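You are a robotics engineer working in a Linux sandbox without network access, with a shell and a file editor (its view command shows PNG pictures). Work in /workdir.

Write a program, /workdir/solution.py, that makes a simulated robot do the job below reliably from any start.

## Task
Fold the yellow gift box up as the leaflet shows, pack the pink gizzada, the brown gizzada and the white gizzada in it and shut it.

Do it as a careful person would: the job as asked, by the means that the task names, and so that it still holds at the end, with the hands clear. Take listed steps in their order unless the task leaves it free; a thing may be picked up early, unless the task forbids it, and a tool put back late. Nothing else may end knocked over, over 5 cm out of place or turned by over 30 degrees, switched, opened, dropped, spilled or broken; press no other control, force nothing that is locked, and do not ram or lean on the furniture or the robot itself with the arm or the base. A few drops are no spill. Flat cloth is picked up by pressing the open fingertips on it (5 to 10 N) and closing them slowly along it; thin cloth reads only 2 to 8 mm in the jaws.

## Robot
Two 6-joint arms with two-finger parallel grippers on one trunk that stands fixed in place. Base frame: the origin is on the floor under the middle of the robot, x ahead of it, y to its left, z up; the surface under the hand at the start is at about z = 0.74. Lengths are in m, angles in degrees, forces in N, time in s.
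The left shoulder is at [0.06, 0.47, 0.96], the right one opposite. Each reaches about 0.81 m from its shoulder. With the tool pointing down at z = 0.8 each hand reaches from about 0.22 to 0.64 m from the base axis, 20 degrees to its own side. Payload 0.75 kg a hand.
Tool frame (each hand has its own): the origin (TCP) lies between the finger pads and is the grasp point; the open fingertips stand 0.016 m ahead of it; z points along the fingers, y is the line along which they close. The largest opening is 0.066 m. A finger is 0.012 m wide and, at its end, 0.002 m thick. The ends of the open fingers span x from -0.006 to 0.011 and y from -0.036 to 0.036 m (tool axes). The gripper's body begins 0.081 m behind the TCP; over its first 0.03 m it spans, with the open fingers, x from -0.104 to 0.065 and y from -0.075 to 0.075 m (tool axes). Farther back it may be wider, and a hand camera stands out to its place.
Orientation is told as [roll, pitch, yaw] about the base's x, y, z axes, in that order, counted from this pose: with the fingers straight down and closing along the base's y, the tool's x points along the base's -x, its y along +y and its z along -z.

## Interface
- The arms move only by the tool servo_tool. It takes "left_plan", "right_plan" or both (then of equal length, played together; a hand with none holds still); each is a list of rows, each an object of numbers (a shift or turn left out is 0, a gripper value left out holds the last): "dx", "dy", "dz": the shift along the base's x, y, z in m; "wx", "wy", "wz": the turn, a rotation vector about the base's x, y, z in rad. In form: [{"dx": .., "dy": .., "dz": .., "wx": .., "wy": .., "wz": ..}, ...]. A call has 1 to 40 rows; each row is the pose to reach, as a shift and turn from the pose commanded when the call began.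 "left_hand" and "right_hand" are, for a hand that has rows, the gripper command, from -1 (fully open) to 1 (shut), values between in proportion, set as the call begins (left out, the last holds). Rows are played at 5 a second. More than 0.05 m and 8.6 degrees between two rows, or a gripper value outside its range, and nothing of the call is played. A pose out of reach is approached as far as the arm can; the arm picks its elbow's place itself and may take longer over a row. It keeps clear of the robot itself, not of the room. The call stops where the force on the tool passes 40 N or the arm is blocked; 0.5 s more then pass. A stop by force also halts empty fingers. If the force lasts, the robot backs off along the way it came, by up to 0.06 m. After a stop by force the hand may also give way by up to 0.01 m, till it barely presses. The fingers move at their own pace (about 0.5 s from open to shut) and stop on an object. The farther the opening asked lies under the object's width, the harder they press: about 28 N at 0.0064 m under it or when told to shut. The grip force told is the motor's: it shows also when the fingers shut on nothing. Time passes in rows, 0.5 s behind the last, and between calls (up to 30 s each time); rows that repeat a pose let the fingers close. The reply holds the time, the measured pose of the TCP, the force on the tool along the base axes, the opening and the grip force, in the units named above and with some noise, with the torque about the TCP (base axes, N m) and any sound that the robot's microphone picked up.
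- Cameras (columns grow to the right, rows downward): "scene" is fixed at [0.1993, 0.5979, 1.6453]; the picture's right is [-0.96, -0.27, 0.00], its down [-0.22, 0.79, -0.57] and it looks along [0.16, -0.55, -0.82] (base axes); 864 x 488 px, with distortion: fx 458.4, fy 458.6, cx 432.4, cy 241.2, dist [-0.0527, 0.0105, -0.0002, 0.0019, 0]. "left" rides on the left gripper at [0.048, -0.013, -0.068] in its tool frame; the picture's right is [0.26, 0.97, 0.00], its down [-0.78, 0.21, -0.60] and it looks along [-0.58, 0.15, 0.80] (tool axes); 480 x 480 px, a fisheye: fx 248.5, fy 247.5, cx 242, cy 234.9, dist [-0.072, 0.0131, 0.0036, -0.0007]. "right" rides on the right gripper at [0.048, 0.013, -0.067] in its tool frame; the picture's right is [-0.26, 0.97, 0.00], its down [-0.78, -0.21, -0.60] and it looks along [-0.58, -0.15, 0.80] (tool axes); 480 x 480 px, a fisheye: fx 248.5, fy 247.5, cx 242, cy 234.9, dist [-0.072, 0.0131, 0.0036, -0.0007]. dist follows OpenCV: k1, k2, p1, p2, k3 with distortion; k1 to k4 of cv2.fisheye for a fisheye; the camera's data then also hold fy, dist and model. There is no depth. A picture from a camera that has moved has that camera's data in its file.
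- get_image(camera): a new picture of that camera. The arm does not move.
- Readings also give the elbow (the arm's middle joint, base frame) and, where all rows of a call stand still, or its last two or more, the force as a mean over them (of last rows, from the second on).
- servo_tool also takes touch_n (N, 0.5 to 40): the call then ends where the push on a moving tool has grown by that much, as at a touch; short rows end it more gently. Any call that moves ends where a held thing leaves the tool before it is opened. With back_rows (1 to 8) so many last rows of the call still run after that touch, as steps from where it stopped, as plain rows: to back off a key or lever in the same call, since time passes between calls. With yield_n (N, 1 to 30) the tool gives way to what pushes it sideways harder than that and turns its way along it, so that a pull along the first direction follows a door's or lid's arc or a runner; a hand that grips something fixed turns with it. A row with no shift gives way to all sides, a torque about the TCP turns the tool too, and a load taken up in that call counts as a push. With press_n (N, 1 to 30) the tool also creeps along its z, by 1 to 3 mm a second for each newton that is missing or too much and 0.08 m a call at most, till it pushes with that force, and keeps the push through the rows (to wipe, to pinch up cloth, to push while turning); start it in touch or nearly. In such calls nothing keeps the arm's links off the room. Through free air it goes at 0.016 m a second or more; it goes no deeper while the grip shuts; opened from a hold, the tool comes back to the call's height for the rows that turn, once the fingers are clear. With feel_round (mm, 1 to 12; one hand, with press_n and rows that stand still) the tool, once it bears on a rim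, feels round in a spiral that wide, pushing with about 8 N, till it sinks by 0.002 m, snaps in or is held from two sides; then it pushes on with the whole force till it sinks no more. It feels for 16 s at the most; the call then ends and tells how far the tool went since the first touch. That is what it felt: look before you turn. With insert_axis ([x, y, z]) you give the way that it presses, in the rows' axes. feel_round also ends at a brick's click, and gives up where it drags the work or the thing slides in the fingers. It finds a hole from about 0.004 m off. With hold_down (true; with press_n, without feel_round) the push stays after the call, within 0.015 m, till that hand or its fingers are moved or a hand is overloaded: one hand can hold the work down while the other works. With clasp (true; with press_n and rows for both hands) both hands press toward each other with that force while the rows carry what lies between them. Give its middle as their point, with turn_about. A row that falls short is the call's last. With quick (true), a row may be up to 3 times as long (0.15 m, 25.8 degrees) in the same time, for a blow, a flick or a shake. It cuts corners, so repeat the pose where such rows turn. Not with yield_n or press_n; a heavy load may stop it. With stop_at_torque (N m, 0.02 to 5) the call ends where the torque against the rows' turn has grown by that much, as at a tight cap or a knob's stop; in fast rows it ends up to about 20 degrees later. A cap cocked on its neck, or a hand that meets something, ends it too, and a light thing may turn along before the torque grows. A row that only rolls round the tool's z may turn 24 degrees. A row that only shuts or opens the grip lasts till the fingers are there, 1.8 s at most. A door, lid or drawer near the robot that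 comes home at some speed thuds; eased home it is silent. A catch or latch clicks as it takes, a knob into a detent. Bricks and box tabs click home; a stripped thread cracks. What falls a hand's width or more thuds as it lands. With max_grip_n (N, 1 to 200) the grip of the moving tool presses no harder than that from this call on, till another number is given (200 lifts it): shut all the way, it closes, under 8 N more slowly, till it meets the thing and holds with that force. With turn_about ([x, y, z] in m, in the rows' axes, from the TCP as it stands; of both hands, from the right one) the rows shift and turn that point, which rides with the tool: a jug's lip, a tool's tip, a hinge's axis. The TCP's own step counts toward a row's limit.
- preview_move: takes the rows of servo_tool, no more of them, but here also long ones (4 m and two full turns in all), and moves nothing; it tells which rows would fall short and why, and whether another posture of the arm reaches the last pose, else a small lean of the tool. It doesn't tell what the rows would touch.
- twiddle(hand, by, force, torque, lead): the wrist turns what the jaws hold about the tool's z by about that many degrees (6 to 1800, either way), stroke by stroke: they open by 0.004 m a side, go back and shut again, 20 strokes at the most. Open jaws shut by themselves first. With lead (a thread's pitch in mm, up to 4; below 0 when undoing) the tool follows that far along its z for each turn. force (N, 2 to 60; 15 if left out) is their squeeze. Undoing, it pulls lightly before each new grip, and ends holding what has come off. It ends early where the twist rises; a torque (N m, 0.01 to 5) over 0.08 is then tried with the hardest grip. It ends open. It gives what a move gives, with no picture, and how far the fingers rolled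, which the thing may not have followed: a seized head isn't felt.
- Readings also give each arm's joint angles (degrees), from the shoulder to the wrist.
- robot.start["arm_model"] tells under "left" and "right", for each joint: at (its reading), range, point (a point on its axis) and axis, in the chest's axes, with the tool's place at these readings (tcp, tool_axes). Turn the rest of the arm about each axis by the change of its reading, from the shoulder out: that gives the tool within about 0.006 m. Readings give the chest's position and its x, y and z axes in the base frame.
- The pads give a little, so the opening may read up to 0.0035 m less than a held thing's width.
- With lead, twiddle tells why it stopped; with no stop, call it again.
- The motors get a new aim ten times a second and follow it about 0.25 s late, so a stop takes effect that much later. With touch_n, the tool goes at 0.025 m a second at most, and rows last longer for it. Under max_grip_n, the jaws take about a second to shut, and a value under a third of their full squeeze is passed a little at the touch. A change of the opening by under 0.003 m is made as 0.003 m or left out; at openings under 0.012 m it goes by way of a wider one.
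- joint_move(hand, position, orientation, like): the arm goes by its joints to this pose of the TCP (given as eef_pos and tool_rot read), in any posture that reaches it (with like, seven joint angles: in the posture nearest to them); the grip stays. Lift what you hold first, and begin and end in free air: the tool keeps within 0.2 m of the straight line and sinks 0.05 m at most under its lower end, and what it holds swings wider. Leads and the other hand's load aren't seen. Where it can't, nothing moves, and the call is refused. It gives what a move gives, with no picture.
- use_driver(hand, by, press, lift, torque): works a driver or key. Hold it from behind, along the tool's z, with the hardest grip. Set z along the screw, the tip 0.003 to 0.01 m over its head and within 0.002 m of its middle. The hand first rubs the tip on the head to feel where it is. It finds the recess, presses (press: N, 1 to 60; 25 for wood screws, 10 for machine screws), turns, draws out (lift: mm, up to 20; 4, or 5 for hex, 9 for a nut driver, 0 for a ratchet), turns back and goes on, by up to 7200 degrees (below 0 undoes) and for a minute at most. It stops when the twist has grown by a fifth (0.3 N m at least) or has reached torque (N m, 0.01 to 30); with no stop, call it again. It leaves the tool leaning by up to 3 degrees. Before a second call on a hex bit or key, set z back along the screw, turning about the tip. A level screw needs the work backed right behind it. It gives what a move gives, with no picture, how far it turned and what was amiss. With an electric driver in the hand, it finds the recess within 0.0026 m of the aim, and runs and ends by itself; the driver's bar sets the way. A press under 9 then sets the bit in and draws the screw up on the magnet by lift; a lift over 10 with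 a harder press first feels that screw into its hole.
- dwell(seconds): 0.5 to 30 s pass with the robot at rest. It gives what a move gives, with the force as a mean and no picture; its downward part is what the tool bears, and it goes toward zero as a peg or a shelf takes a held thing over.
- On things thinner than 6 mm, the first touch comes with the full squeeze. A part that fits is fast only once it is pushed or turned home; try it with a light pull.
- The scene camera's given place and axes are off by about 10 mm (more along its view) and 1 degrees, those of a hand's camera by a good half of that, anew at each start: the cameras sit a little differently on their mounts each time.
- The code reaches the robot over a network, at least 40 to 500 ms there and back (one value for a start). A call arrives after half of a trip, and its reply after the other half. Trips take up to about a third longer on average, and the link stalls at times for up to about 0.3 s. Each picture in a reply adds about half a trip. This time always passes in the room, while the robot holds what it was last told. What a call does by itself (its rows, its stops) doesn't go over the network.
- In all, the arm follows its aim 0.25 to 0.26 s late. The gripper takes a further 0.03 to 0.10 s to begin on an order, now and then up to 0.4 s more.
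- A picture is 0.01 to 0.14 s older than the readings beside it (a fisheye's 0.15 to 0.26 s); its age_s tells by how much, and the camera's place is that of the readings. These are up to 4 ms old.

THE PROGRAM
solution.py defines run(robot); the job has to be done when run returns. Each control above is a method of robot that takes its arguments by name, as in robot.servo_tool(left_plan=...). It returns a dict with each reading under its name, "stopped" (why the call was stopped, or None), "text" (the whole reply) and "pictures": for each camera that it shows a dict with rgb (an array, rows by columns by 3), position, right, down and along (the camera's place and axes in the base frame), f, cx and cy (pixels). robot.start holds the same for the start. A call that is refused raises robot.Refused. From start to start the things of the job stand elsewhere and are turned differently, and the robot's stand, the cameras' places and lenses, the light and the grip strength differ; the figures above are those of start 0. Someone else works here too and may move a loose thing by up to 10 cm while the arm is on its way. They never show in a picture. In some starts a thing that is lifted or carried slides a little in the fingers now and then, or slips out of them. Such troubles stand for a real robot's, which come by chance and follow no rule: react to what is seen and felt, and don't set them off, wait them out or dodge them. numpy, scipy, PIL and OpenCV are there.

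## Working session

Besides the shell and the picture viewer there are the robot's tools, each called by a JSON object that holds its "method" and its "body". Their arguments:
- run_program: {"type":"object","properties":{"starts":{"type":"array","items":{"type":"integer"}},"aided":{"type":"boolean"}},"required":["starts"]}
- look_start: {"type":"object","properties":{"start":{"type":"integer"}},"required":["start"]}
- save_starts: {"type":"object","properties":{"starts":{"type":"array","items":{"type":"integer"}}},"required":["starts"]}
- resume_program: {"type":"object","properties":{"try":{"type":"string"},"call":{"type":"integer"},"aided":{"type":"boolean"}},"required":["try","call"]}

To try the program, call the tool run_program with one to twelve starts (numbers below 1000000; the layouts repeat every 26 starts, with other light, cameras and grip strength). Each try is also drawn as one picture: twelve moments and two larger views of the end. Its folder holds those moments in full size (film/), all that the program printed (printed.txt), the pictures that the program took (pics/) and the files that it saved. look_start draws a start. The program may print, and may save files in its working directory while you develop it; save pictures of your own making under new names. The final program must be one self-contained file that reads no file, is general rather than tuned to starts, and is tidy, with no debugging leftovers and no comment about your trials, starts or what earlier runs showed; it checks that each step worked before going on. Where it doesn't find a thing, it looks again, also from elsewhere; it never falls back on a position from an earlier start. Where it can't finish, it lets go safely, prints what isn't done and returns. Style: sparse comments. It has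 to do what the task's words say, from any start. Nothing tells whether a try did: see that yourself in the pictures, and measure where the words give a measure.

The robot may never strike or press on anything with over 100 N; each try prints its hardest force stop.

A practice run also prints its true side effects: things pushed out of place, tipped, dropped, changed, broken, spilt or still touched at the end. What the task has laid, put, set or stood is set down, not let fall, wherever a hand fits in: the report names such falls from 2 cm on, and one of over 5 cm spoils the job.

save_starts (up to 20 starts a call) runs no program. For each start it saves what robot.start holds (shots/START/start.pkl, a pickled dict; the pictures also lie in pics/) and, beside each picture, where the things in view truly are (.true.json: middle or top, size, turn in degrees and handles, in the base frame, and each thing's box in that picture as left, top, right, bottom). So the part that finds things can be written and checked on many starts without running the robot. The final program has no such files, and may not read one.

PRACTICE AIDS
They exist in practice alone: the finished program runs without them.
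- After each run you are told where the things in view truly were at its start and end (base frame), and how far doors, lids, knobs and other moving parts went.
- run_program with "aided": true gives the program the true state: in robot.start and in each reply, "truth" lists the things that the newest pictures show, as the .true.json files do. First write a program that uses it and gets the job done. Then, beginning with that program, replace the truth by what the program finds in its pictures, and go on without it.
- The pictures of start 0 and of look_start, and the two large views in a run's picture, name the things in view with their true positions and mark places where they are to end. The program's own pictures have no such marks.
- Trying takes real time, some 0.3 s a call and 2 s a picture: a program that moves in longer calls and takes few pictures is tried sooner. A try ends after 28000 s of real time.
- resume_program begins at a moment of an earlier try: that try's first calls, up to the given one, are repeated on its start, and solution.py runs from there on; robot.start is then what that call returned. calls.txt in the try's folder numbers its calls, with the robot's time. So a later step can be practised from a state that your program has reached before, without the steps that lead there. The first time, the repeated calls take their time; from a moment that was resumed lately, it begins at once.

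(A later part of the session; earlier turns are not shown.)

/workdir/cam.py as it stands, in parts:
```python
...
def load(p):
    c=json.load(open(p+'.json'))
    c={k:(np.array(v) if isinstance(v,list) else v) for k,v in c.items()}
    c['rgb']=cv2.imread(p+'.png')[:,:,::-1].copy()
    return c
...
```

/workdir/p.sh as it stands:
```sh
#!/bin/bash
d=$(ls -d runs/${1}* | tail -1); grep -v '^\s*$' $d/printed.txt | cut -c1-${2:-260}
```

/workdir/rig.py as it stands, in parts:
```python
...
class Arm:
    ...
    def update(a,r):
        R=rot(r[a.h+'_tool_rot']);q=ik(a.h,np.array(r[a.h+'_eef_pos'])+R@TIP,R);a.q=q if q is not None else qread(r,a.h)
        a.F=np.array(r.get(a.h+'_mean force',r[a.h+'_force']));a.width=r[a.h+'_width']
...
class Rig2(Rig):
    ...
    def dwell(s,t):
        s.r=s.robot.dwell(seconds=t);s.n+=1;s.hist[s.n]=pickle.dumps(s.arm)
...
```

View /workdir/m.png

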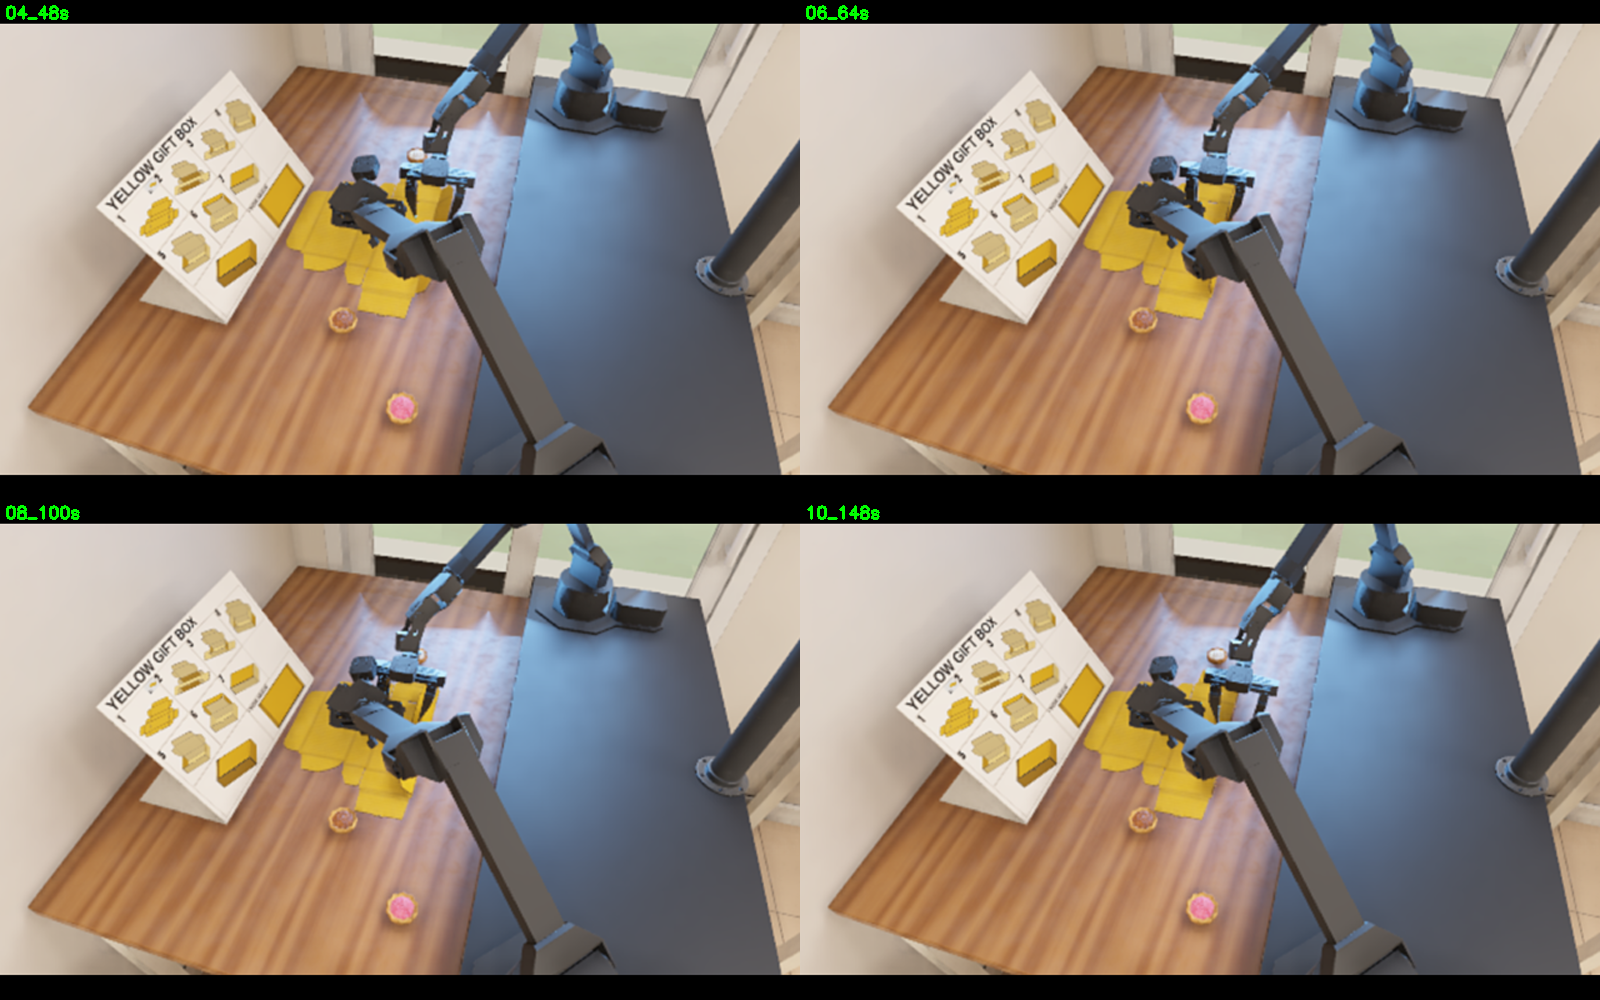

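```bash
cd /workdir && mkdir -p old && mv an?.py old/ && cat > core.py <<'EOF'
from collections import namedtuple

import cv2
import numpy as np
from scipy.optimize import least_squares
from scipy.spatial.transform import Rotation

LEFT, RIGHT = -1, 1
NAME = {LEFT: 'left', RIGHT: 'right'}
TABLE = 740.
ZERO = np.zeros(3)


class Trouble(Exception):
    pass


# ---------------------------------------------------------------- geometry (mm, degrees, N)

def vec(*v):
    return np.array(v, float)


def norm(v):
    return np.linalg.norm(v, axis=-1)


def sin(a):
    return np.sin(np.radians(a))


def cos(a):
    return np.cos(np.radians(a))


def wrap(a):
    return (a + 180) % 360 - 180


def about(axis, a):
    c, s, i, j = cos(a), sin(a), (axis + 1) % 3, (axis + 2) % 3
    R = np.eye(3)
    R[i, i], R[i, j], R[j, i], R[j, j] = c, -s, s, c
    return R


def exp_rot(v):
    return Rotation.from_rotvec(np.radians(v)).as_matrix()


def log_rot(R):
    return np.degrees(Rotation.from_matrix(R).as_rotvec())


# ---------------------------------------------------------------- arms

DOWN = np.diag([-1., 1, -1])
FLANGE = np.array([[0, 0, 1.], [0, 1, 0], [-1, 0, 0]])
TIP = vec(2.5, 0, 16)
UPPER, FORE, HAND = vec(60, 0, 300), 300., 199.7
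LIMITS = np.array([[-175, -100, 4, -175, 6, -175], [175, 69, 175, 175, 124, 175]])
STIFFNESS = np.radians([80, 230, 200, 40, 70, 20]) * 1000
SAG = vec(0, .155, .15, .4, .4, 0)
FRICTION, FRICTION_BY_LOAD = vec(.27, .17, .44, .18, .17, .25), vec(0, .068, 0, 0, 0, 0)

# a pose of the fingertips, with the force and moment that they are to exert there
Way = namedtuple('Way', 'p R force moment', defaults=(ZERO, ZERO))


def shoulder(k):
    return vec(60, -470 * k, 960)


def chain(k, q):
    p, R, axes, joints = shoulder(k), np.eye(3), [], []
    links = (ZERO, UPPER, (FORE, 0, 0), ZERO, ZERO, (HAND, 0, 0))
    for axis, sign, angle, link in zip((2, 1, 1, 0, 1, 0), (k, 1, 1, k, 1, k), q - vec(0, 0, 90, 0, 0, 0), links):
        axes.append(R[:, axis] * sign)
        joints.append(p)
        R = R @ about(axis, sign * angle)
        p = p + R @ link
    R = R @ FLANGE
    return p + R @ TIP, R, np.array(axes), np.array(joints)


def inverse(k, p, R):
    w = p - R @ TIP - HAND * R[:, 2] - shoulder(k)
    r, d, upper = norm(w[:2]), norm(w), norm(UPPER)
    bend = np.arccos(np.clip((upper ** 2 + d * d - FORE ** 2) / (2 * upper * d), -1, 1))
    u = np.pi / 2 - np.arctan2(w[2], r) - bend
    swing, dip = np.degrees([np.arctan2(w[1], w[0]), np.arctan2(upper * np.cos(u) - w[2], r - upper * np.sin(u))])
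    lift = np.degrees(u - np.arctan2(UPPER[0], UPPER[2]))
    M = (about(2, swing) @ about(1, dip)).T @ R @ FLANGE.T
    a, b, c = np.degrees([np.arctan2(M[1, 0], -M[2, 0]), np.arccos(np.clip(M[0, 0], -1, 1)), np.arctan2(M[0, 1], M[0, 2])])
    return vec(k * swing, lift, dip - lift + 90, k * a, b, k * c)


def gravity_load(R, axes, joints):
    fore = (joints[3] - joints[2]) / FORE
    mass = vec(0, .8, .32, .41, .12, .75)
    centre = np.array([joints[0], joints[1] + .65 * (joints[2] - joints[1]), joints[2] + 100 * fore,
                       joints[2] + 250 * fore, joints[3] + 40 * R[:, 2], joints[3] + R @ (-12, 0, 110)])
    lever = np.array([mass[j:] @ (centre[j:] - joints[j]) for j in range(6)])
    return (np.cross(lever, (0, 0, -9.81e-3)) * axes).sum(1)


def read_pose(reply, k):
    R = Rotation.from_euler('xyz', reply[NAME[k] + '_tool_rot'], degrees=True).as_matrix() @ DOWN
    return 1000 * vec(*reply[NAME[k] + '_eef_pos']) + R @ TIP, R


def true_pose(k, q, errors):
    """Pose of the fingertips at joint readings q; errors: 6 joint zeros, 3 of the base, 6 of the camera's mount."""
    p, R = chain(k, q + errors[:6])[:2]
    return p + errors[6:9], R


class Arm:
    def __init__(self, k, reply):
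        self.k, self.errors = k, np.zeros(15)
        self.read(reply)
        self.forget()

    def read(self, reply):
        self.q = inverse(self.k, *read_pose(reply, self.k))
        self.width = 1000 * reply[NAME[self.k] + '_width']

    def forget(self):
        self.goal, self.heading, self.load = self.q, np.zeros(6), (ZERO, ZERO)
        self.command = chain(self.k, self.q)[:2]

    def pose(self):
        return Way(*true_pose(self.k, self.q, self.errors))

    def target(self):
        return Way(*true_pose(self.k, self.goal, self.errors), *self.load)

    def solve(self, way):
        return inverse(self.k, way.p - self.errors[6:9], way.R) - self.errors[:6]

    def reaches(self, way, margin=0):
        q = self.solve(way)
        return (q > LIMITS[0] + margin).all() and (q < LIMITS[1] - margin).all()

    def aim(self, way):
        """The pose to command so that the soft joints come to rest at way and exert its force."""
        q = self.solve(way)
        self.heading = np.clip(self.heading + (q - self.goal) / .1, -1, 1)
        self.goal, self.load = q, way[2:]
        p, R, axes, joints = chain(self.k, q)
        weight = gravity_load(R, axes, joints)
        torque = np.cross(axes, p - joints) @ way.force + axes @ way.moment
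        slack = self.heading * (FRICTION + FRICTION_BY_LOAD * abs(weight))
        return chain(self.k, q + slack - SAG * weight + torque / STIFFNESS)[:2]


def between(a, b, t):
    mix = lambda u, v: u + (v - u) * t
    return Way(mix(a.p, b.p), exp_rot(log_rot(b.R @ a.R.T) * t) @ a.R, mix(a.force, b.force), mix(a.moment, b.moment))


class Rig:
    def __init__(self, robot):
        self.robot, self.reply = robot, robot.start
        self.arm = {k: Arm(k, robot.start) for k in NAME}
        self.clicks = 0

    def take(self, reply):
        self.reply = reply
        self.clicks += 'click' in reply['text']
        for arm in self.arm.values():
            arm.read(reply)

    def synchronise(self):
        """Rows count from the commanded pose, which is known only after an absolute move."""
        for k, arm in self.arm.items():
            arm.forget()
            now = arm.pose()
            p, R = arm.aim(Way(now.p + (0, 0, 5), now.R))
            rpy = Rotation.from_matrix(R @ DOWN).as_euler('xyz', degrees=True)
            self.take(self.robot.joint_move(hand=NAME[k], position=list((p - R @ TIP) / 1000), orientation=list(rpy)))
            arm.command = p, R

    def move(self, paths, speed=120, turn=35, rest=0, opening=None, grip=None):
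        """Plays each hand's way or list of ways; opening (mm) goes to all the hands that move, or by hand."""
        paths = {k: [self.arm[k].target()] + (x if isinstance(x, list) else [x]) for k, x in paths.items()}
        legs = max(map(len, paths.values()))
        paths = {k: x + x[-1:] * (legs - len(x)) for k, x in paths.items()}
        ways = {k: [] for k in paths}
        for i in range(1, legs):
            seconds = max(max(norm(x[i].p - x[i - 1].p) / speed, norm(log_rot(x[i].R @ x[i - 1].R.T)) / turn,
                              norm(x[i].force - x[i - 1].force) / 25) for x in paths.values())
            n = max(1, int(np.ceil(5 * seconds)))
            for k, x in paths.items():
                ways[k] += [between(x[i - 1], x[i], j / n) for j in range(1, n + 1)]
        for k in ways:
            if not all(self.arm[k].reaches(w) for w in ways[k]):
                raise Trouble(f'the {NAME[k]} hand cannot reach there')
        rows = {k: [self.arm[k].aim(w) for w in ways[k] + ways[k][-1:] * rest] for k in ways}
        options = {} if grip is None else {'max_grip_n': grip}
        if opening is not None:
            for k, width in (opening if isinstance(opening, dict) else dict.fromkeys(rows, opening)).items():
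                options[NAME[k] + '_hand'] = float(np.clip(1 - width / 33, -1, 1))
        for i in range(0, max(map(len, rows.values())), 40):
            self.play({k: x[i:i + 40] for k, x in rows.items()}, dict(options))

    def play(self, rows, options):
        for k, poses in rows.items():
            p0, R0 = self.arm[k].command
            steps = [np.r_[(p - R @ TIP - p0 + R0 @ TIP) / 1000, np.radians(log_rot(R @ R0.T))] for p, R in poses]
            options[NAME[k] + '_plan'] = [dict(zip(('dx', 'dy', 'dz', 'wx', 'wy', 'wz'), s.tolist())) for s in steps]
            self.arm[k].command = poses[-1]
        self.take(self.robot.servo_tool(**options))
        if self.reply['stopped'] or 'out of reach' in self.reply['text']:
            for k in rows:
                self.arm[k].forget()
            raise Trouble(f'a move was cut short ({self.reply["stopped"] or "out of reach"})')

    def jaws(self, hands, opening, grip=None, rest=3):
        self.move({k: self.arm[k].target() for k in hands}, opening=opening, grip=grip, rest=rest)

    def wait(self, seconds):
        self.take(self.robot.dwell(seconds=seconds))
EOF
cat > dev.py <<'EOF'
import pickle,traceback,sys
from ops import *
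np.set_printoptions(precision=1,suppress=True,linewidth=200)
SHORT={'front wall':'F','back wall':'B','lid':'L','tuck flap':'T'}
for s in ('left','right'):
    for a,b in (('front ear','fe'),('back ear','be'),('outer wall','o'),('wall top','t'),('inner wall','i'),('lid wing','w')): SHORT[s+' '+a]=s[0]+b
class Spy:
    def __init__(s,robot,n=0): s.r=robot;s.n=n;s.start=robot.start;s.truth=robot.start.get('truth');s.Refused=robot.Refused;s.pics=[]
    def __getattr__(s,name):
        def f(**kw):
            r=getattr(s.r,name)(**kw);s.n+=1;s.truth=r.get('truth',s.truth)
            extra=[l for l in r['text'].split('\n') if not l.startswith(('t:','left_','right_','chest','left joints','right joints','stop'))]
            if name!='get_image' and (extra or r['stopped']): print('  !!',r['stopped'],str(extra)[:300])
            return r
        return f
def true_state(t):
    t=t['things'] if isinstance(t,dict) else t
    T={x['name']:x for x in t};b=T['yellow gift box']
    A={SHORT[n[16:]]:x['now'] for n,x in T.items() if 'now' in x}
    P=[((0,0),b['centre'][:2])]+[(p,T['yellow gift box '+n]['pivot'][:2]) for n,p in (('front wall',(0,-51.6)),('back wall',(0,51.6)),('left outer wall',(-108.2,0)),('right outer wall',(108.2,0))) if 'yellow gift box '+n in T]
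    a=np.array([p for p,_ in P],float);w=np.array([q for _,q in P])*1000
    x=least_squares(lambda x:np.r_[(a@about(2,x[2])[:2,:2].T+x[:2]-w).ravel(),x[2]-b['yaw']],np.r_[w[0],b['yaw']]).x
    return x,A,b['tilt'],{n.split()[0]:vec(*x['centre'])*1000 for n,x in T.items() if n.endswith('gizzada')}
def fmt(A): return ' '.join(f'{n}={A[n]:.0f}' for n in sorted(A) if abs(A[n])>1.5)
CAL22={LEFT:np.r_[.42,.72,-.65,-1.31,3.47,-1.52,11.36,1.67,2.73+1,np.zeros(6)],RIGHT:np.r_[-1.79,.03,0,5.33,-2.35,.62,-8.16,-4.31,.7+1,np.zeros(6)]}
class Dev(Job):
    verbose=True
    def note(s,tag=''):
        o=f'{s.robot.n} {tag}'
        if s.verbose:
          for k,a in s.arm.items():
            p=s.box.local(a.pose().p);e=p-s.box.local(a.target().p)
            o+=f' | {NAME[k][0]} {p.round().astype(int)} e{e.round().astype(int)} w{a.width:.0f}'
        if s.robot.truth:
            x,A,tilt,_=true_state(s.robot.truth);d=s.box.local(np.r_[x[:2],TABLE])[:2]
            o+=f' | box d{d} {wrap(x[2]-s.box.yaw):.1f} {"tilt %s "%tilt if tilt else ""}{fmt(A)}'
        print(o,flush=True)
    def shot(s,c='scene'): return s.robot.get_image(camera=c)
class Truthy(Dev):
    def track(s,*a,**kw):
        x,A,_,G=true_state(s.robot.truth);s.box.place=x;s.box.angle.update(A);s.cakes=G
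def drive(robot,stages,resume=None,cls=Truthy):
    spy=Spy(robot,resume[1] if resume else 0);job=cls(spy);hist={}
    try:
        if resume:
            hist=pickle.load(open(f'/workdir/runs/{resume[0]}/hist.pkl','rb'));hist={n:v for n,v in hist.items() if n<=resume[1]}
            job.__dict__.update(pickle.loads(hist[resume[1]]))
        else:
            job.synchronise()
            if cls is Truthy:
                for k in NAME: job.arm[k].errors=CAL22[k]
                job.track()
        for st in stages:
            eval(st,dict(globals(),j=job)) if isinstance(st,str) else st(job)
            hist[spy.n]=pickle.dumps({k:v for k,v in job.__dict__.items() if k!='robot'})
            print('== done',st if isinstance(st,str) else st.__name__,'call',spy.n,'t',job.reply['t'])
    except Exception: print(traceback.format_exc()[-900:]);job.note('exc')
    finally: pickle.dump(hist,open('hist.pkl','wb'));print('\n'*3+' '*3000)
EOF
cat > ops.py <<'EOF'
from core import *

CARD = 3.
WALL_Y, SIDE_X, EAR_X, WING_X, WALL, LID = 51.6, 108.2, 105., 97., 48., 99.5
HINGES = ['F', 'B', 'L', 'T'] + [s + h for s in 'lr' for h in ('fe', 'be', 'o', 't', 'i', 'w')]


class Box:
    def __init__(self):
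        self.place, self.angle = vec(0, 0, 0), dict.fromkeys(HINGES, 0.)

    @property
    def yaw(self):
        return self.place[2]

    def world(self, p):
        return p @ about(2, self.yaw).T + vec(*self.place[:2], TABLE)

    def local(self, p):
        return (p - vec(*self.place[:2], TABLE)) @ about(2, self.yaw)

    def way(self, k, p, facing=0, tilt=0, lean=0, finger=0, force=ZERO, corner=True):
        """A way in the box's frame, told for the right hand and mirrored for the left.

        facing: bearing of the camera's side of the hand; tilt: slope of the closing line; lean: turn about that line.
        p and force belong to the lowest corner of a fingertip that lies finger mm along the closing line."""
        R = about(2, facing) @ about(0, tilt) @ about(1, lean) @ np.diag([1., -1, -1])
        arm = R @ vec(np.clip(lean, -6, 6) * corner, finger, 0)
        M = about(2, self.yaw) @ np.diag([k, 1., 1])
        force = M @ force
        return Way(self.world((p - arm) * vec(k, 1, 1)), M @ R @ np.diag([1., k, 1]), force, np.cross(M @ arm, force))


class Job(Rig):
    def __init__(self, robot):
        super().__init__(robot)
        self.box = Box()

    def note(self, tag=''):
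        pass

    def raise_hands(self, hands, by, opening=None):
        ways = {k: self.arm[k].target() for k in hands}
        self.move({k: [Way(w.p, w.R), Way(w.p + (0, 0, by), w.R)] for k, w in ways.items()}, opening=opening)

    def pin(self, k, x, y, force, tilt, lean, facing=0, over=30):
        way = lambda z, f=0: self.box.way(k, (x, y, z), facing, tilt, lean, force=(0, 0, -f))
        self.move({k: way(over)}, opening=0, grip=200)
        self.move({k: [way(12), way(CARD), way(CARD, force)]}, speed=40, rest=1)

    def lift_front(self):
        def both(z, tilt, width, press):
            return {k: self.box.way(k, (78, -39, z), 0, tilt, 22, -width / 2, (0, 0, -press)) for k in NAME}
        self.move(both(16, 3, 66, 0), opening=66, rest=1)
        self.move(both(CARD - 1, 3, 66, 0), speed=25)
        self.move(both(CARD - 1, 3, 66, 12), rest=1)
        self.move(both(CARD - 1, 3, 60, 12), opening=0, grip=8, rest=7)
        self.note('grip')
        self.move(both(CARD - 1, -27, 57, 12), turn=25)
        self.note('lift')
        self.wait(2)
        self.move(both(CARD, -27, 57, 0), opening=66, grip=200, rest=2)
        self.move(both(40, 3, 66, 0))
        self.note('free')

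    def fold_front(self):
        def way(y, z, force=ZERO, tilt=3):
            return self.box.way(RIGHT, (24, y, z), 0, tilt, 25, 33, force)
        start = self.box.angle['F']
        deep = WALL * sin(start) - 3
        self.move({RIGHT: way(-106, 40)})
        self.pin(LEFT, 6, 38, 18, -15, 30)
        self.move({RIGHT: way(-106, 3)}, speed=50)
        up = [way(-WALL_Y - WALL * cos(a) - CARD * sin(a), CARD + WALL * sin(a) - CARD * cos(a) - deep,
                  (0, np.interp(a, (30, 90), (9, 5)), 4 * cos(a) * (a > start))) for a in np.linspace(start, 90, 8)]
        r = WALL - deep
        over = [way(-WALL_Y - r * cos(a) - CARD * sin(a), CARD + r * sin(a) - CARD * cos(a), (0, 5 * sin(a), 5 * cos(a)))
                for a in (100, 110, 120, 130)]
        for w in up[:1],up[1:4],up[4:],over:
            self.move({RIGHT: w}, speed=40)
            self.note('push')
        self.wait(7)
        self.note('dwell')
        self.move({RIGHT: [way(-45, 38), way(-70, 42), way(-75, 70)]}, speed=60)
        self.raise_hands([LEFT], 60)
        self.note('free')

    def lift_back(self):
        corner, out = vec(112, 188, 0), vec(.367, .93, 0)
        bearing = -21.5
        inner = corner - 61 * out
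        def grip(z, width, press):
            return self.box.way(RIGHT, inner + (0, 0, z), bearing, -3, 24, width / 2, (0, 0, -press))
        self.move({RIGHT: [self.box.way(RIGHT, (130, 0, 80), bearing, -3, 24), grip(50, 66, 0), grip(16, 66, 0)]}, opening=66)
        self.pin(LEFT, 50, -10, 18, 15, 45, over=50)
        self.move({RIGHT: grip(CARD - 1, 66, 0)}, speed=25)
        self.move({RIGHT: grip(CARD - 1, 66, 10)}, rest=1)
        self.move({RIGHT: grip(CARD - 1, 61, 10)}, opening=0, grip=6, rest=7)
        self.note('grip')
        width = self.arm[RIGHT].width
        r = corner[1] - WALL_Y
        def way(a, pull=4.5, lift=2.5):
            force = pull * vec(-.45, -.9 * cos(a), -.9 * sin(a)) + lift * vec(0, -sin(a), cos(a))
            return self.box.way(RIGHT, (corner[0], WALL_Y + r * cos(a), r * sin(a)), bearing, -3, 24, -width / 2, force)
        self.move({RIGHT: way(0, lift=0)}, opening=width - 1.5, grip=200, rest=1)
        self.note('pull')
        for a in (10, 30, 50, 70):
            self.move({RIGHT: [way(a - 10), way(a)]}, speed=50)
            self.note(a)
        self.wait(2)
        self.move({RIGHT: [way(a, lift=1) for a in (60, 50, 40)]}, speed=70)
        self.note('down')
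        self.raise_hands([RIGHT], 25, opening=66)
        self.note('free')
EOF
cat > solution.py <<'EOF'
import sys; sys.path.insert(0,'/workdir')
from dev import *
def shift(j):
    w=lambda y,z,f:{k:j.box.way(k,(80,y,z),0,0,15,force=(0,.35*f,-f)) for k in NAME}
    j.move(w(30,20,0),opening=0);j.move(w(30,3,0),speed=30);j.move(w(30,3,4));j.move(w(50,3,4),speed=30);j.raise_hands(NAME,30);j.track();j.note()
def run(robot): drive(robot,[shift,'j.lift_front()','j.track()','j.fold_front()','j.track()','j.lift_back()','j.track()'])
EOF
python3 -c "import dev"
```

```text
(no output)
```

{"method": "run_program", "body": {"starts": [22], "aided": true}}

```text
start 22: the program ran to its end; ended at 23 s after 14 calls; force stops 1, the hardest at 44 N; side effects: gift box is still touched; picture: runs/021_start22/film.png
truly, at the start (base frame, m): yellow gift box middle [0.337, -0.035, 0.741], turned -88.0 degrees; pink gizzada middle [0.285, 0.345, 0.749], turned -114.0 degrees; yellow gift box inside top [0.341, -0.035, 0.743], turned -88.0 degrees; brown gizzada middle [0.434, 0.212, 0.749], turned -131.0 degrees; white gizzada middle [0.42, -0.29, 0.749], turned 139.0 degrees; yellow gift box right outer wall middle [0.341, -0.167, 0.741], turned to -0.0 degrees (shut 90.0, open 0.0); yellow gift box right front ear middle [0.267, -0.165, 0.741], turned to -0.0 degrees (shut 90.0, open 0.0); yellow gift box right wall top middle [0.342, -0.195, 0.741], turned to 0.0 degrees (shut 90.0, open 0.0); yellow gift box left inner wall middle [0.33, 0.151, 0.741], turned to 0.0 degrees (shut 90.0, open 0.0); yellow gift box right inner wall middle [0.343, -0.221, 0.741], turned to 0.0 degrees (shut 90.0, open 0.0); yellow gift box left wall top middle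 [0.331, 0.125, 0.741], turned to 0.0 degrees (shut 90.0, open 0.0); yellow gift box right back ear middle [0.415, -0.159, 0.741], turned to 0.0 degrees (shut 90.0, open 0.0); yellow gift box front wall middle [0.261, -0.038, 0.741], turned to 0.0 degrees (shut 90.0, open 0.0); yellow gift box left back ear middle [0.406, 0.095, 0.741], turned to 0.0 degrees (shut 90.0, open 0.0); yellow gift box left outer wall middle [0.332, 0.098, 0.741], turned to -0.0 degrees (shut 90.0, open 0.0); yellow gift box back wall middle [0.412, -0.032, 0.741], turned to -0.0 degrees (shut 90.0, open 0.0)
truly, at the end (base frame, m): yellow gift box middle [0.35, -0.035, 0.741], turned -88.0 degrees; pink gizzada middle [0.285, 0.345, 0.749], turned -114.0 degrees; yellow gift box inside top [0.354, -0.035, 0.743], turned -88.0 degrees; brown gizzada middle [0.434, 0.212, 0.749], turned -131.0 degrees; white gizzada middle [0.42, -0.29, 0.749], turned 139.0 degrees; yellow gift box left front ear middle [0.272, 0.089, 0.748], turned to 0.0 degrees (shut 90.0, open 0.0); yellow gift box right front ear middle [0.281, -0.165, 0.748], turned to 0.0 degrees (shut 90.0, open 0.0); yellow gift box front wall middle [0.275, -0.038, 0.748], turned to 15.4 degrees (shut 90.0, open 0.0); yellow gift box left outer wall middle [0.345, 0.097, 0.742], turned to 1.0 degrees (shut 90.0, open 0.0); yellow gift box right outer wall middle [0.354, -0.168, 0.742], turned to 0.5 degrees (shut 90.0, open 0.0); yellow gift box left wall top middle [0.344, 0.125, 0.742], turned to -0.0 degrees (shut 90.0, open 0.0); yellow gift box right wall top middle [0.355, -0.195, 0.742], turned to -0.0 degrees (shut 90.0, open 0.0); yellow gift box left inner wall middle [0.343, 0.151, 0.743], turned to -0.0 degrees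 (shut 90.0, open 0.0); yellow gift box right inner wall middle [0.356, -0.221, 0.742], turned to -0.0 degrees (shut 90.0, open 0.0); yellow gift box left back ear middle [0.419, 0.095, 0.742], turned to 0.0 degrees (shut 90.0, open 0.0); yellow gift box right back ear middle [0.428, -0.159, 0.742], turned to 0.0 degrees (shut 90.0, open 0.0)
truly, parts that move: yellow gift box right outer wall turns from 90 (shut) to 0 (open) degrees: -0 at the start, -0 to 0.5 on the way, 0.5 at the end; yellow gift box right front ear turns from 90 (shut) to 0 (open) degrees: -0 at the start, -0 to -0 on the way, 0 at the end; yellow gift box right wall top turns from 90 (shut) to 0 (open) degrees: 0 at the start, 0 to 0 on the way, -0 at the end; yellow gift box left inner wall turns from 90 (shut) to 0 (open) degrees: 0 at the start, 0 to 0 on the way, -0 at the end; yellow gift box right inner wall turns from 90 (shut) to 0 (open) degrees: 0 at the start, 0 to 0 on the way, -0 at the end; yellow gift box left wall top turns from 90 (shut) to 0 (open) degrees: 0 at the start, 0 to 0 on the way, -0 at the end; yellow gift box right back ear turns from 90 (shut) to 0 (open) degrees: 0 at the start, 0 to 0 on the way, 0 at the end; yellow gift box front wall turns from 90 (shut) to 0 (open) degrees: 0 at the start, 0 to 36.5 on the way, 15.4 at the end
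```

```bash
cd /workdir && ./p.sh 021
```

```text
7  | l [-77  42  35] e[-2  5  1] w0 | r [79 42 35] e[5 4 1] w0 | box d[0. 0.] 0.0 
== done shift call 7 t 10.0
11 grip | l [-74 -73   5] e[-2 -4  3] w62 | r [ 74 -71   4] e[ 1 -2  2] w57 | box d[ 0.  -1.5] 0.2 
12 lift | l [-76 -66  20] e[-3 -2  3] w57 | r [ 75 -65  18] e[ 2 -2  1] w54 | box d[ 0.  -1.5] 0.2 F=36
  !! stopped in row 1 (right hand): the force on the tool passed its limit at 44 N (the readings are from after the stop); the commanded pose is now the measured one []
 last):
  File "/workdir/dev.py", line 54, in drive
    eval(st,dict(globals(),j=job)) if isinstance(st,str) else st(job)
    ~~~~^^^^^^^^^^^^^^^^^^^^^^^^^^
  File "<string>", line 1, in <module>
  File "/workdir/ops.py", line 62, in lift_front
    self.move(both(CARD, -27, 57, 0), opening=66, grip=200, rest=2)
    ~~~~~~~~~^^^^^^^^^^^^^^^^^^^^^^^^^^^^^^^^^^^^^^^^^^^^^^^^^^^^^^
  File "/workdir/core.py", line 205, in move
    self.play({k: x[i:i + 40] for k, x in rows.items()}, dict(options))
    ~~~~~~~~~^^^^^^^^^^^^^^^^^^^^^^^^^^^^^^^^^^^^^^^^^^^^^^^^^^^^^^^^^^
  File "/workdir/core.py", line 217, in play
    raise Trouble(f'a move was cut short ({self.reply["stopped"] or "out of reach"})')
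core.Trouble: a move was cut short (stopped in row 1 (right hand): the force on the tool passed its limit at 44 N (the readings are from after the stop); the commanded pose is now the measured one)
14 exc | l [-76 -67  22] e[0 0 0] w65 | r [ 74 -68  21] e[0 0 0] w62 | box d[ 0.1 -0.5] 0.2 F=15
```

```bash
cd /workdir && ls && cat core.py
```

```text
__pycache__
cam.py
core.py
dev.py
fit22.pkl
kin.py
lib.py
m.png
mont.py
old
ops.py
p.sh
pics
rig.py
runs
shots
solution.py
start0
tab.py
vis.py
from collections import namedtuple

import cv2
import numpy as np
from scipy.optimize import least_squares
from scipy.spatial.transform import Rotation

LEFT, RIGHT = -1, 1
NAME = {LEFT: 'left', RIGHT: 'right'}
TABLE = 740.
ZERO = np.zeros(3)


class Trouble(Exception):
    pass


# ---------------------------------------------------------------- geometry (mm, degrees, N)

def vec(*v):
    return np.array(v, float)


def norm(v):
    return np.linalg.norm(v, axis=-1)


def sin(a):
    return np.sin(np.radians(a))


def cos(a):
    return np.cos(np.radians(a))


def wrap(a):
    return (a + 180) % 360 - 180


def about(axis, a):
    c, s, i, j = cos(a), sin(a), (axis + 1) % 3, (axis + 2) % 3
    R = np.eye(3)
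    R[i, i], R[i, j], R[j, i], R[j, j] = c, -s, s, c
    return R


def exp_rot(v):
    return Rotation.from_rotvec(np.radians(v)).as_matrix()


def log_rot(R):
    return np.degrees(Rotation.from_matrix(R).as_rotvec())


# ---------------------------------------------------------------- arms

DOWN = np.diag([-1., 1, -1])
FLANGE = np.array([[0, 0, 1.], [0, 1, 0], [-1, 0, 0]])
TIP = vec(2.5, 0, 16)
UPPER, FORE, HAND = vec(60, 0, 300), 300., 199.7
LIMITS = np.array([[-175, -100, 4, -175, 6, -175], [175, 69, 175, 175, 124, 175]])
STIFFNESS = np.radians([80, 230, 200, 40, 70, 20]) * 1000
SAG = vec(0, .155, .15, .4, .4, 0)
FRICTION, FRICTION_BY_LOAD = vec(.27, .17, .44, .18, .17, .25), vec(0, .068, 0, 0, 0, 0)

# a pose of the fingertips, with the force and moment that they are to exert there
Way = namedtuple('Way', 'p R force moment', defaults=(ZERO, ZERO))


def shoulder(k):
    return vec(60, -470 * k, 960)


def chain(k, q):
    p, R, axes, joints = shoulder(k), np.eye(3), [], []
    links = (ZERO, UPPER, (FORE, 0, 0), ZERO, ZERO, (HAND, 0, 0))
    for axis, sign, angle, link in zip((2, 1, 1, 0, 1, 0), (k, 1, 1, k, 1, k), q - vec(0, 0, 90, 0, 0, 0), links):
        axes.append(R[:, axis] * sign)
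        joints.append(p)
        R = R @ about(axis, sign * angle)
        p = p + R @ link
    R = R @ FLANGE
    return p + R @ TIP, R, np.array(axes), np.array(joints)


def inverse(k, p, R):
    w = p - R @ TIP - HAND * R[:, 2] - shoulder(k)
    r, d, upper = norm(w[:2]), norm(w), norm(UPPER)
    bend = np.arccos(np.clip((upper ** 2 + d * d - FORE ** 2) / (2 * upper * d), -1, 1))
    u = np.pi / 2 - np.arctan2(w[2], r) - bend
    swing, dip = np.degrees([np.arctan2(w[1], w[0]), np.arctan2(upper * np.cos(u) - w[2], r - upper * np.sin(u))])
    lift = np.degrees(u - np.arctan2(UPPER[0], UPPER[2]))
    M = (about(2, swing) @ about(1, dip)).T @ R @ FLANGE.T
    a, b, c = np.degrees([np.arctan2(M[1, 0], -M[2, 0]), np.arccos(np.clip(M[0, 0], -1, 1)), np.arctan2(M[0, 1], M[0, 2])])
    return vec(k * swing, lift, dip - lift + 90, k * a, b, k * c)


def gravity_load(R, axes, joints):
    fore = (joints[3] - joints[2]) / FORE
    mass = vec(0, .8, .32, .41, .12, .75)
    centre = np.array([joints[0], joints[1] + .65 * (joints[2] - joints[1]), joints[2] + 100 * fore,
                       joints[2] + 250 * fore, joints[3] + 40 * R[:, 2], joints[3] + R @ (-12, 0, 110)])
    lever = np.array([mass[j:] @ (centre[j:] - joints[j]) for j in range(6)])
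    return (np.cross(lever, (0, 0, -9.81e-3)) * axes).sum(1)


def read_pose(reply, k):
    R = Rotation.from_euler('xyz', reply[NAME[k] + '_tool_rot'], degrees=True).as_matrix() @ DOWN
    return 1000 * vec(*reply[NAME[k] + '_eef_pos']) + R @ TIP, R


def true_pose(k, q, errors):
    """Pose of the fingertips at joint readings q; errors: 6 joint zeros, 3 of the base, 6 of the camera's mount."""
    p, R = chain(k, q + errors[:6])[:2]
    return p + errors[6:9], R


class Arm:
    def __init__(self, k, reply):
        self.k, self.errors = k, np.zeros(15)
        self.read(reply)
        self.forget()

    def read(self, reply):
        self.q = inverse(self.k, *read_pose(reply, self.k))
        self.width = 1000 * reply[NAME[self.k] + '_width']

    def forget(self):
        self.goal, self.heading, self.load = self.q, np.zeros(6), (ZERO, ZERO)
        self.command = chain(self.k, self.q)[:2]

    def pose(self):
        return Way(*true_pose(self.k, self.q, self.errors))

    def target(self):
        return Way(*true_pose(self.k, self.goal, self.errors), *self.load)

    def solve(self, way):
        return inverse(self.k, way.p - self.errors[6:9], way.R) - self.errors[:6]

    def reaches(self, way, margin=0):
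        q = self.solve(way)
        return (q > LIMITS[0] + margin).all() and (q < LIMITS[1] - margin).all()

    def aim(self, way):
        """The pose to command so that the soft joints come to rest at way and exert its force."""
        q = self.solve(way)
        self.heading = np.clip(self.heading + (q - self.goal) / .1, -1, 1)
        self.goal, self.load = q, way[2:]
        p, R, axes, joints = chain(self.k, q)
        weight = gravity_load(R, axes, joints)
        torque = np.cross(axes, p - joints) @ way.force + axes @ way.moment
        slack = self.heading * (FRICTION + FRICTION_BY_LOAD * abs(weight))
        return chain(self.k, q + slack - SAG * weight + torque / STIFFNESS)[:2]


def between(a, b, t):
    mix = lambda u, v: u + (v - u) * t
    return Way(mix(a.p, b.p), exp_rot(log_rot(b.R @ a.R.T) * t) @ a.R, mix(a.force, b.force), mix(a.moment, b.moment))


class Rig:
    def __init__(self, robot):
        self.robot, self.reply = robot, robot.start
        self.arm = {k: Arm(k, robot.start) for k in NAME}
        self.clicks = 0

    def take(self, reply):
        self.reply = reply
        self.clicks += 'click' in reply['text']
        for arm in self.arm.values():
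            arm.read(reply)

    def synchronise(self):
        """Rows count from the commanded pose, which is known only after an absolute move."""
        for k, arm in self.arm.items():
            arm.forget()
            now = arm.pose()
            p, R = arm.aim(Way(now.p + (0, 0, 5), now.R))
            rpy = Rotation.from_matrix(R @ DOWN).as_euler('xyz', degrees=True)
            self.take(self.robot.joint_move(hand=NAME[k], position=list((p - R @ TIP) / 1000), orientation=list(rpy)))
            arm.command = p, R

    def move(self, paths, speed=120, turn=35, rest=0, opening=None, grip=None):
        """Plays each hand's way or list of ways; opening (mm) goes to all the hands that move, or by hand."""
        paths = {k: [self.arm[k].target()] + (x if isinstance(x, list) else [x]) for k, x in paths.items()}
        legs = max(map(len, paths.values()))
        paths = {k: x + x[-1:] * (legs - len(x)) for k, x in paths.items()}
        ways = {k: [] for k in paths}
        for i in range(1, legs):
            seconds = max(max(norm(x[i].p - x[i - 1].p) / speed, norm(log_rot(x[i].R @ x[i - 1].R.T)) / turn,
                              norm(x[i].force - x[i - 1].force) / 25) for x in paths.values())
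            n = max(1, int(np.ceil(5 * seconds)))
            for k, x in paths.items():
                ways[k] += [between(x[i - 1], x[i], j / n) for j in range(1, n + 1)]
        for k in ways:
            if not all(self.arm[k].reaches(w) for w in ways[k]):
                raise Trouble(f'the {NAME[k]} hand cannot reach there')
        rows = {k: [self.arm[k].aim(w) for w in ways[k] + ways[k][-1:] * rest] for k in ways}
        options = {} if grip is None else {'max_grip_n': grip}
        if opening is not None:
            for k, width in (opening if isinstance(opening, dict) else dict.fromkeys(rows, opening)).items():
                options[NAME[k] + '_hand'] = float(np.clip(1 - width / 33, -1, 1))
        for i in range(0, max(map(len, rows.values())), 40):
            self.play({k: x[i:i + 40] for k, x in rows.items()}, dict(options))

    def play(self, rows, options):
        for k, poses in rows.items():
            p0, R0 = self.arm[k].command
            steps = [np.r_[(p - R @ TIP - p0 + R0 @ TIP) / 1000, np.radians(log_rot(R @ R0.T))] for p, R in poses]
            options[NAME[k] + '_plan'] = [dict(zip(('dx', 'dy', 'dz', 'wx', 'wy', 'wz'), s.tolist())) for s in steps]
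            self.arm[k].command = poses[-1]
        self.take(self.robot.servo_tool(**options))
        if self.reply['stopped'] or 'out of reach' in self.reply['text']:
            for k in rows:
                self.arm[k].forget()
            raise Trouble(f'a move was cut short ({self.reply["stopped"] or "out of reach"})')

    def jaws(self, hands, opening, grip=None, rest=3):
        self.move({k: self.arm[k].target() for k in hands}, opening=opening, grip=grip, rest=rest)

    def wait(self, seconds):
        self.take(self.robot.dwell(seconds=seconds))
```

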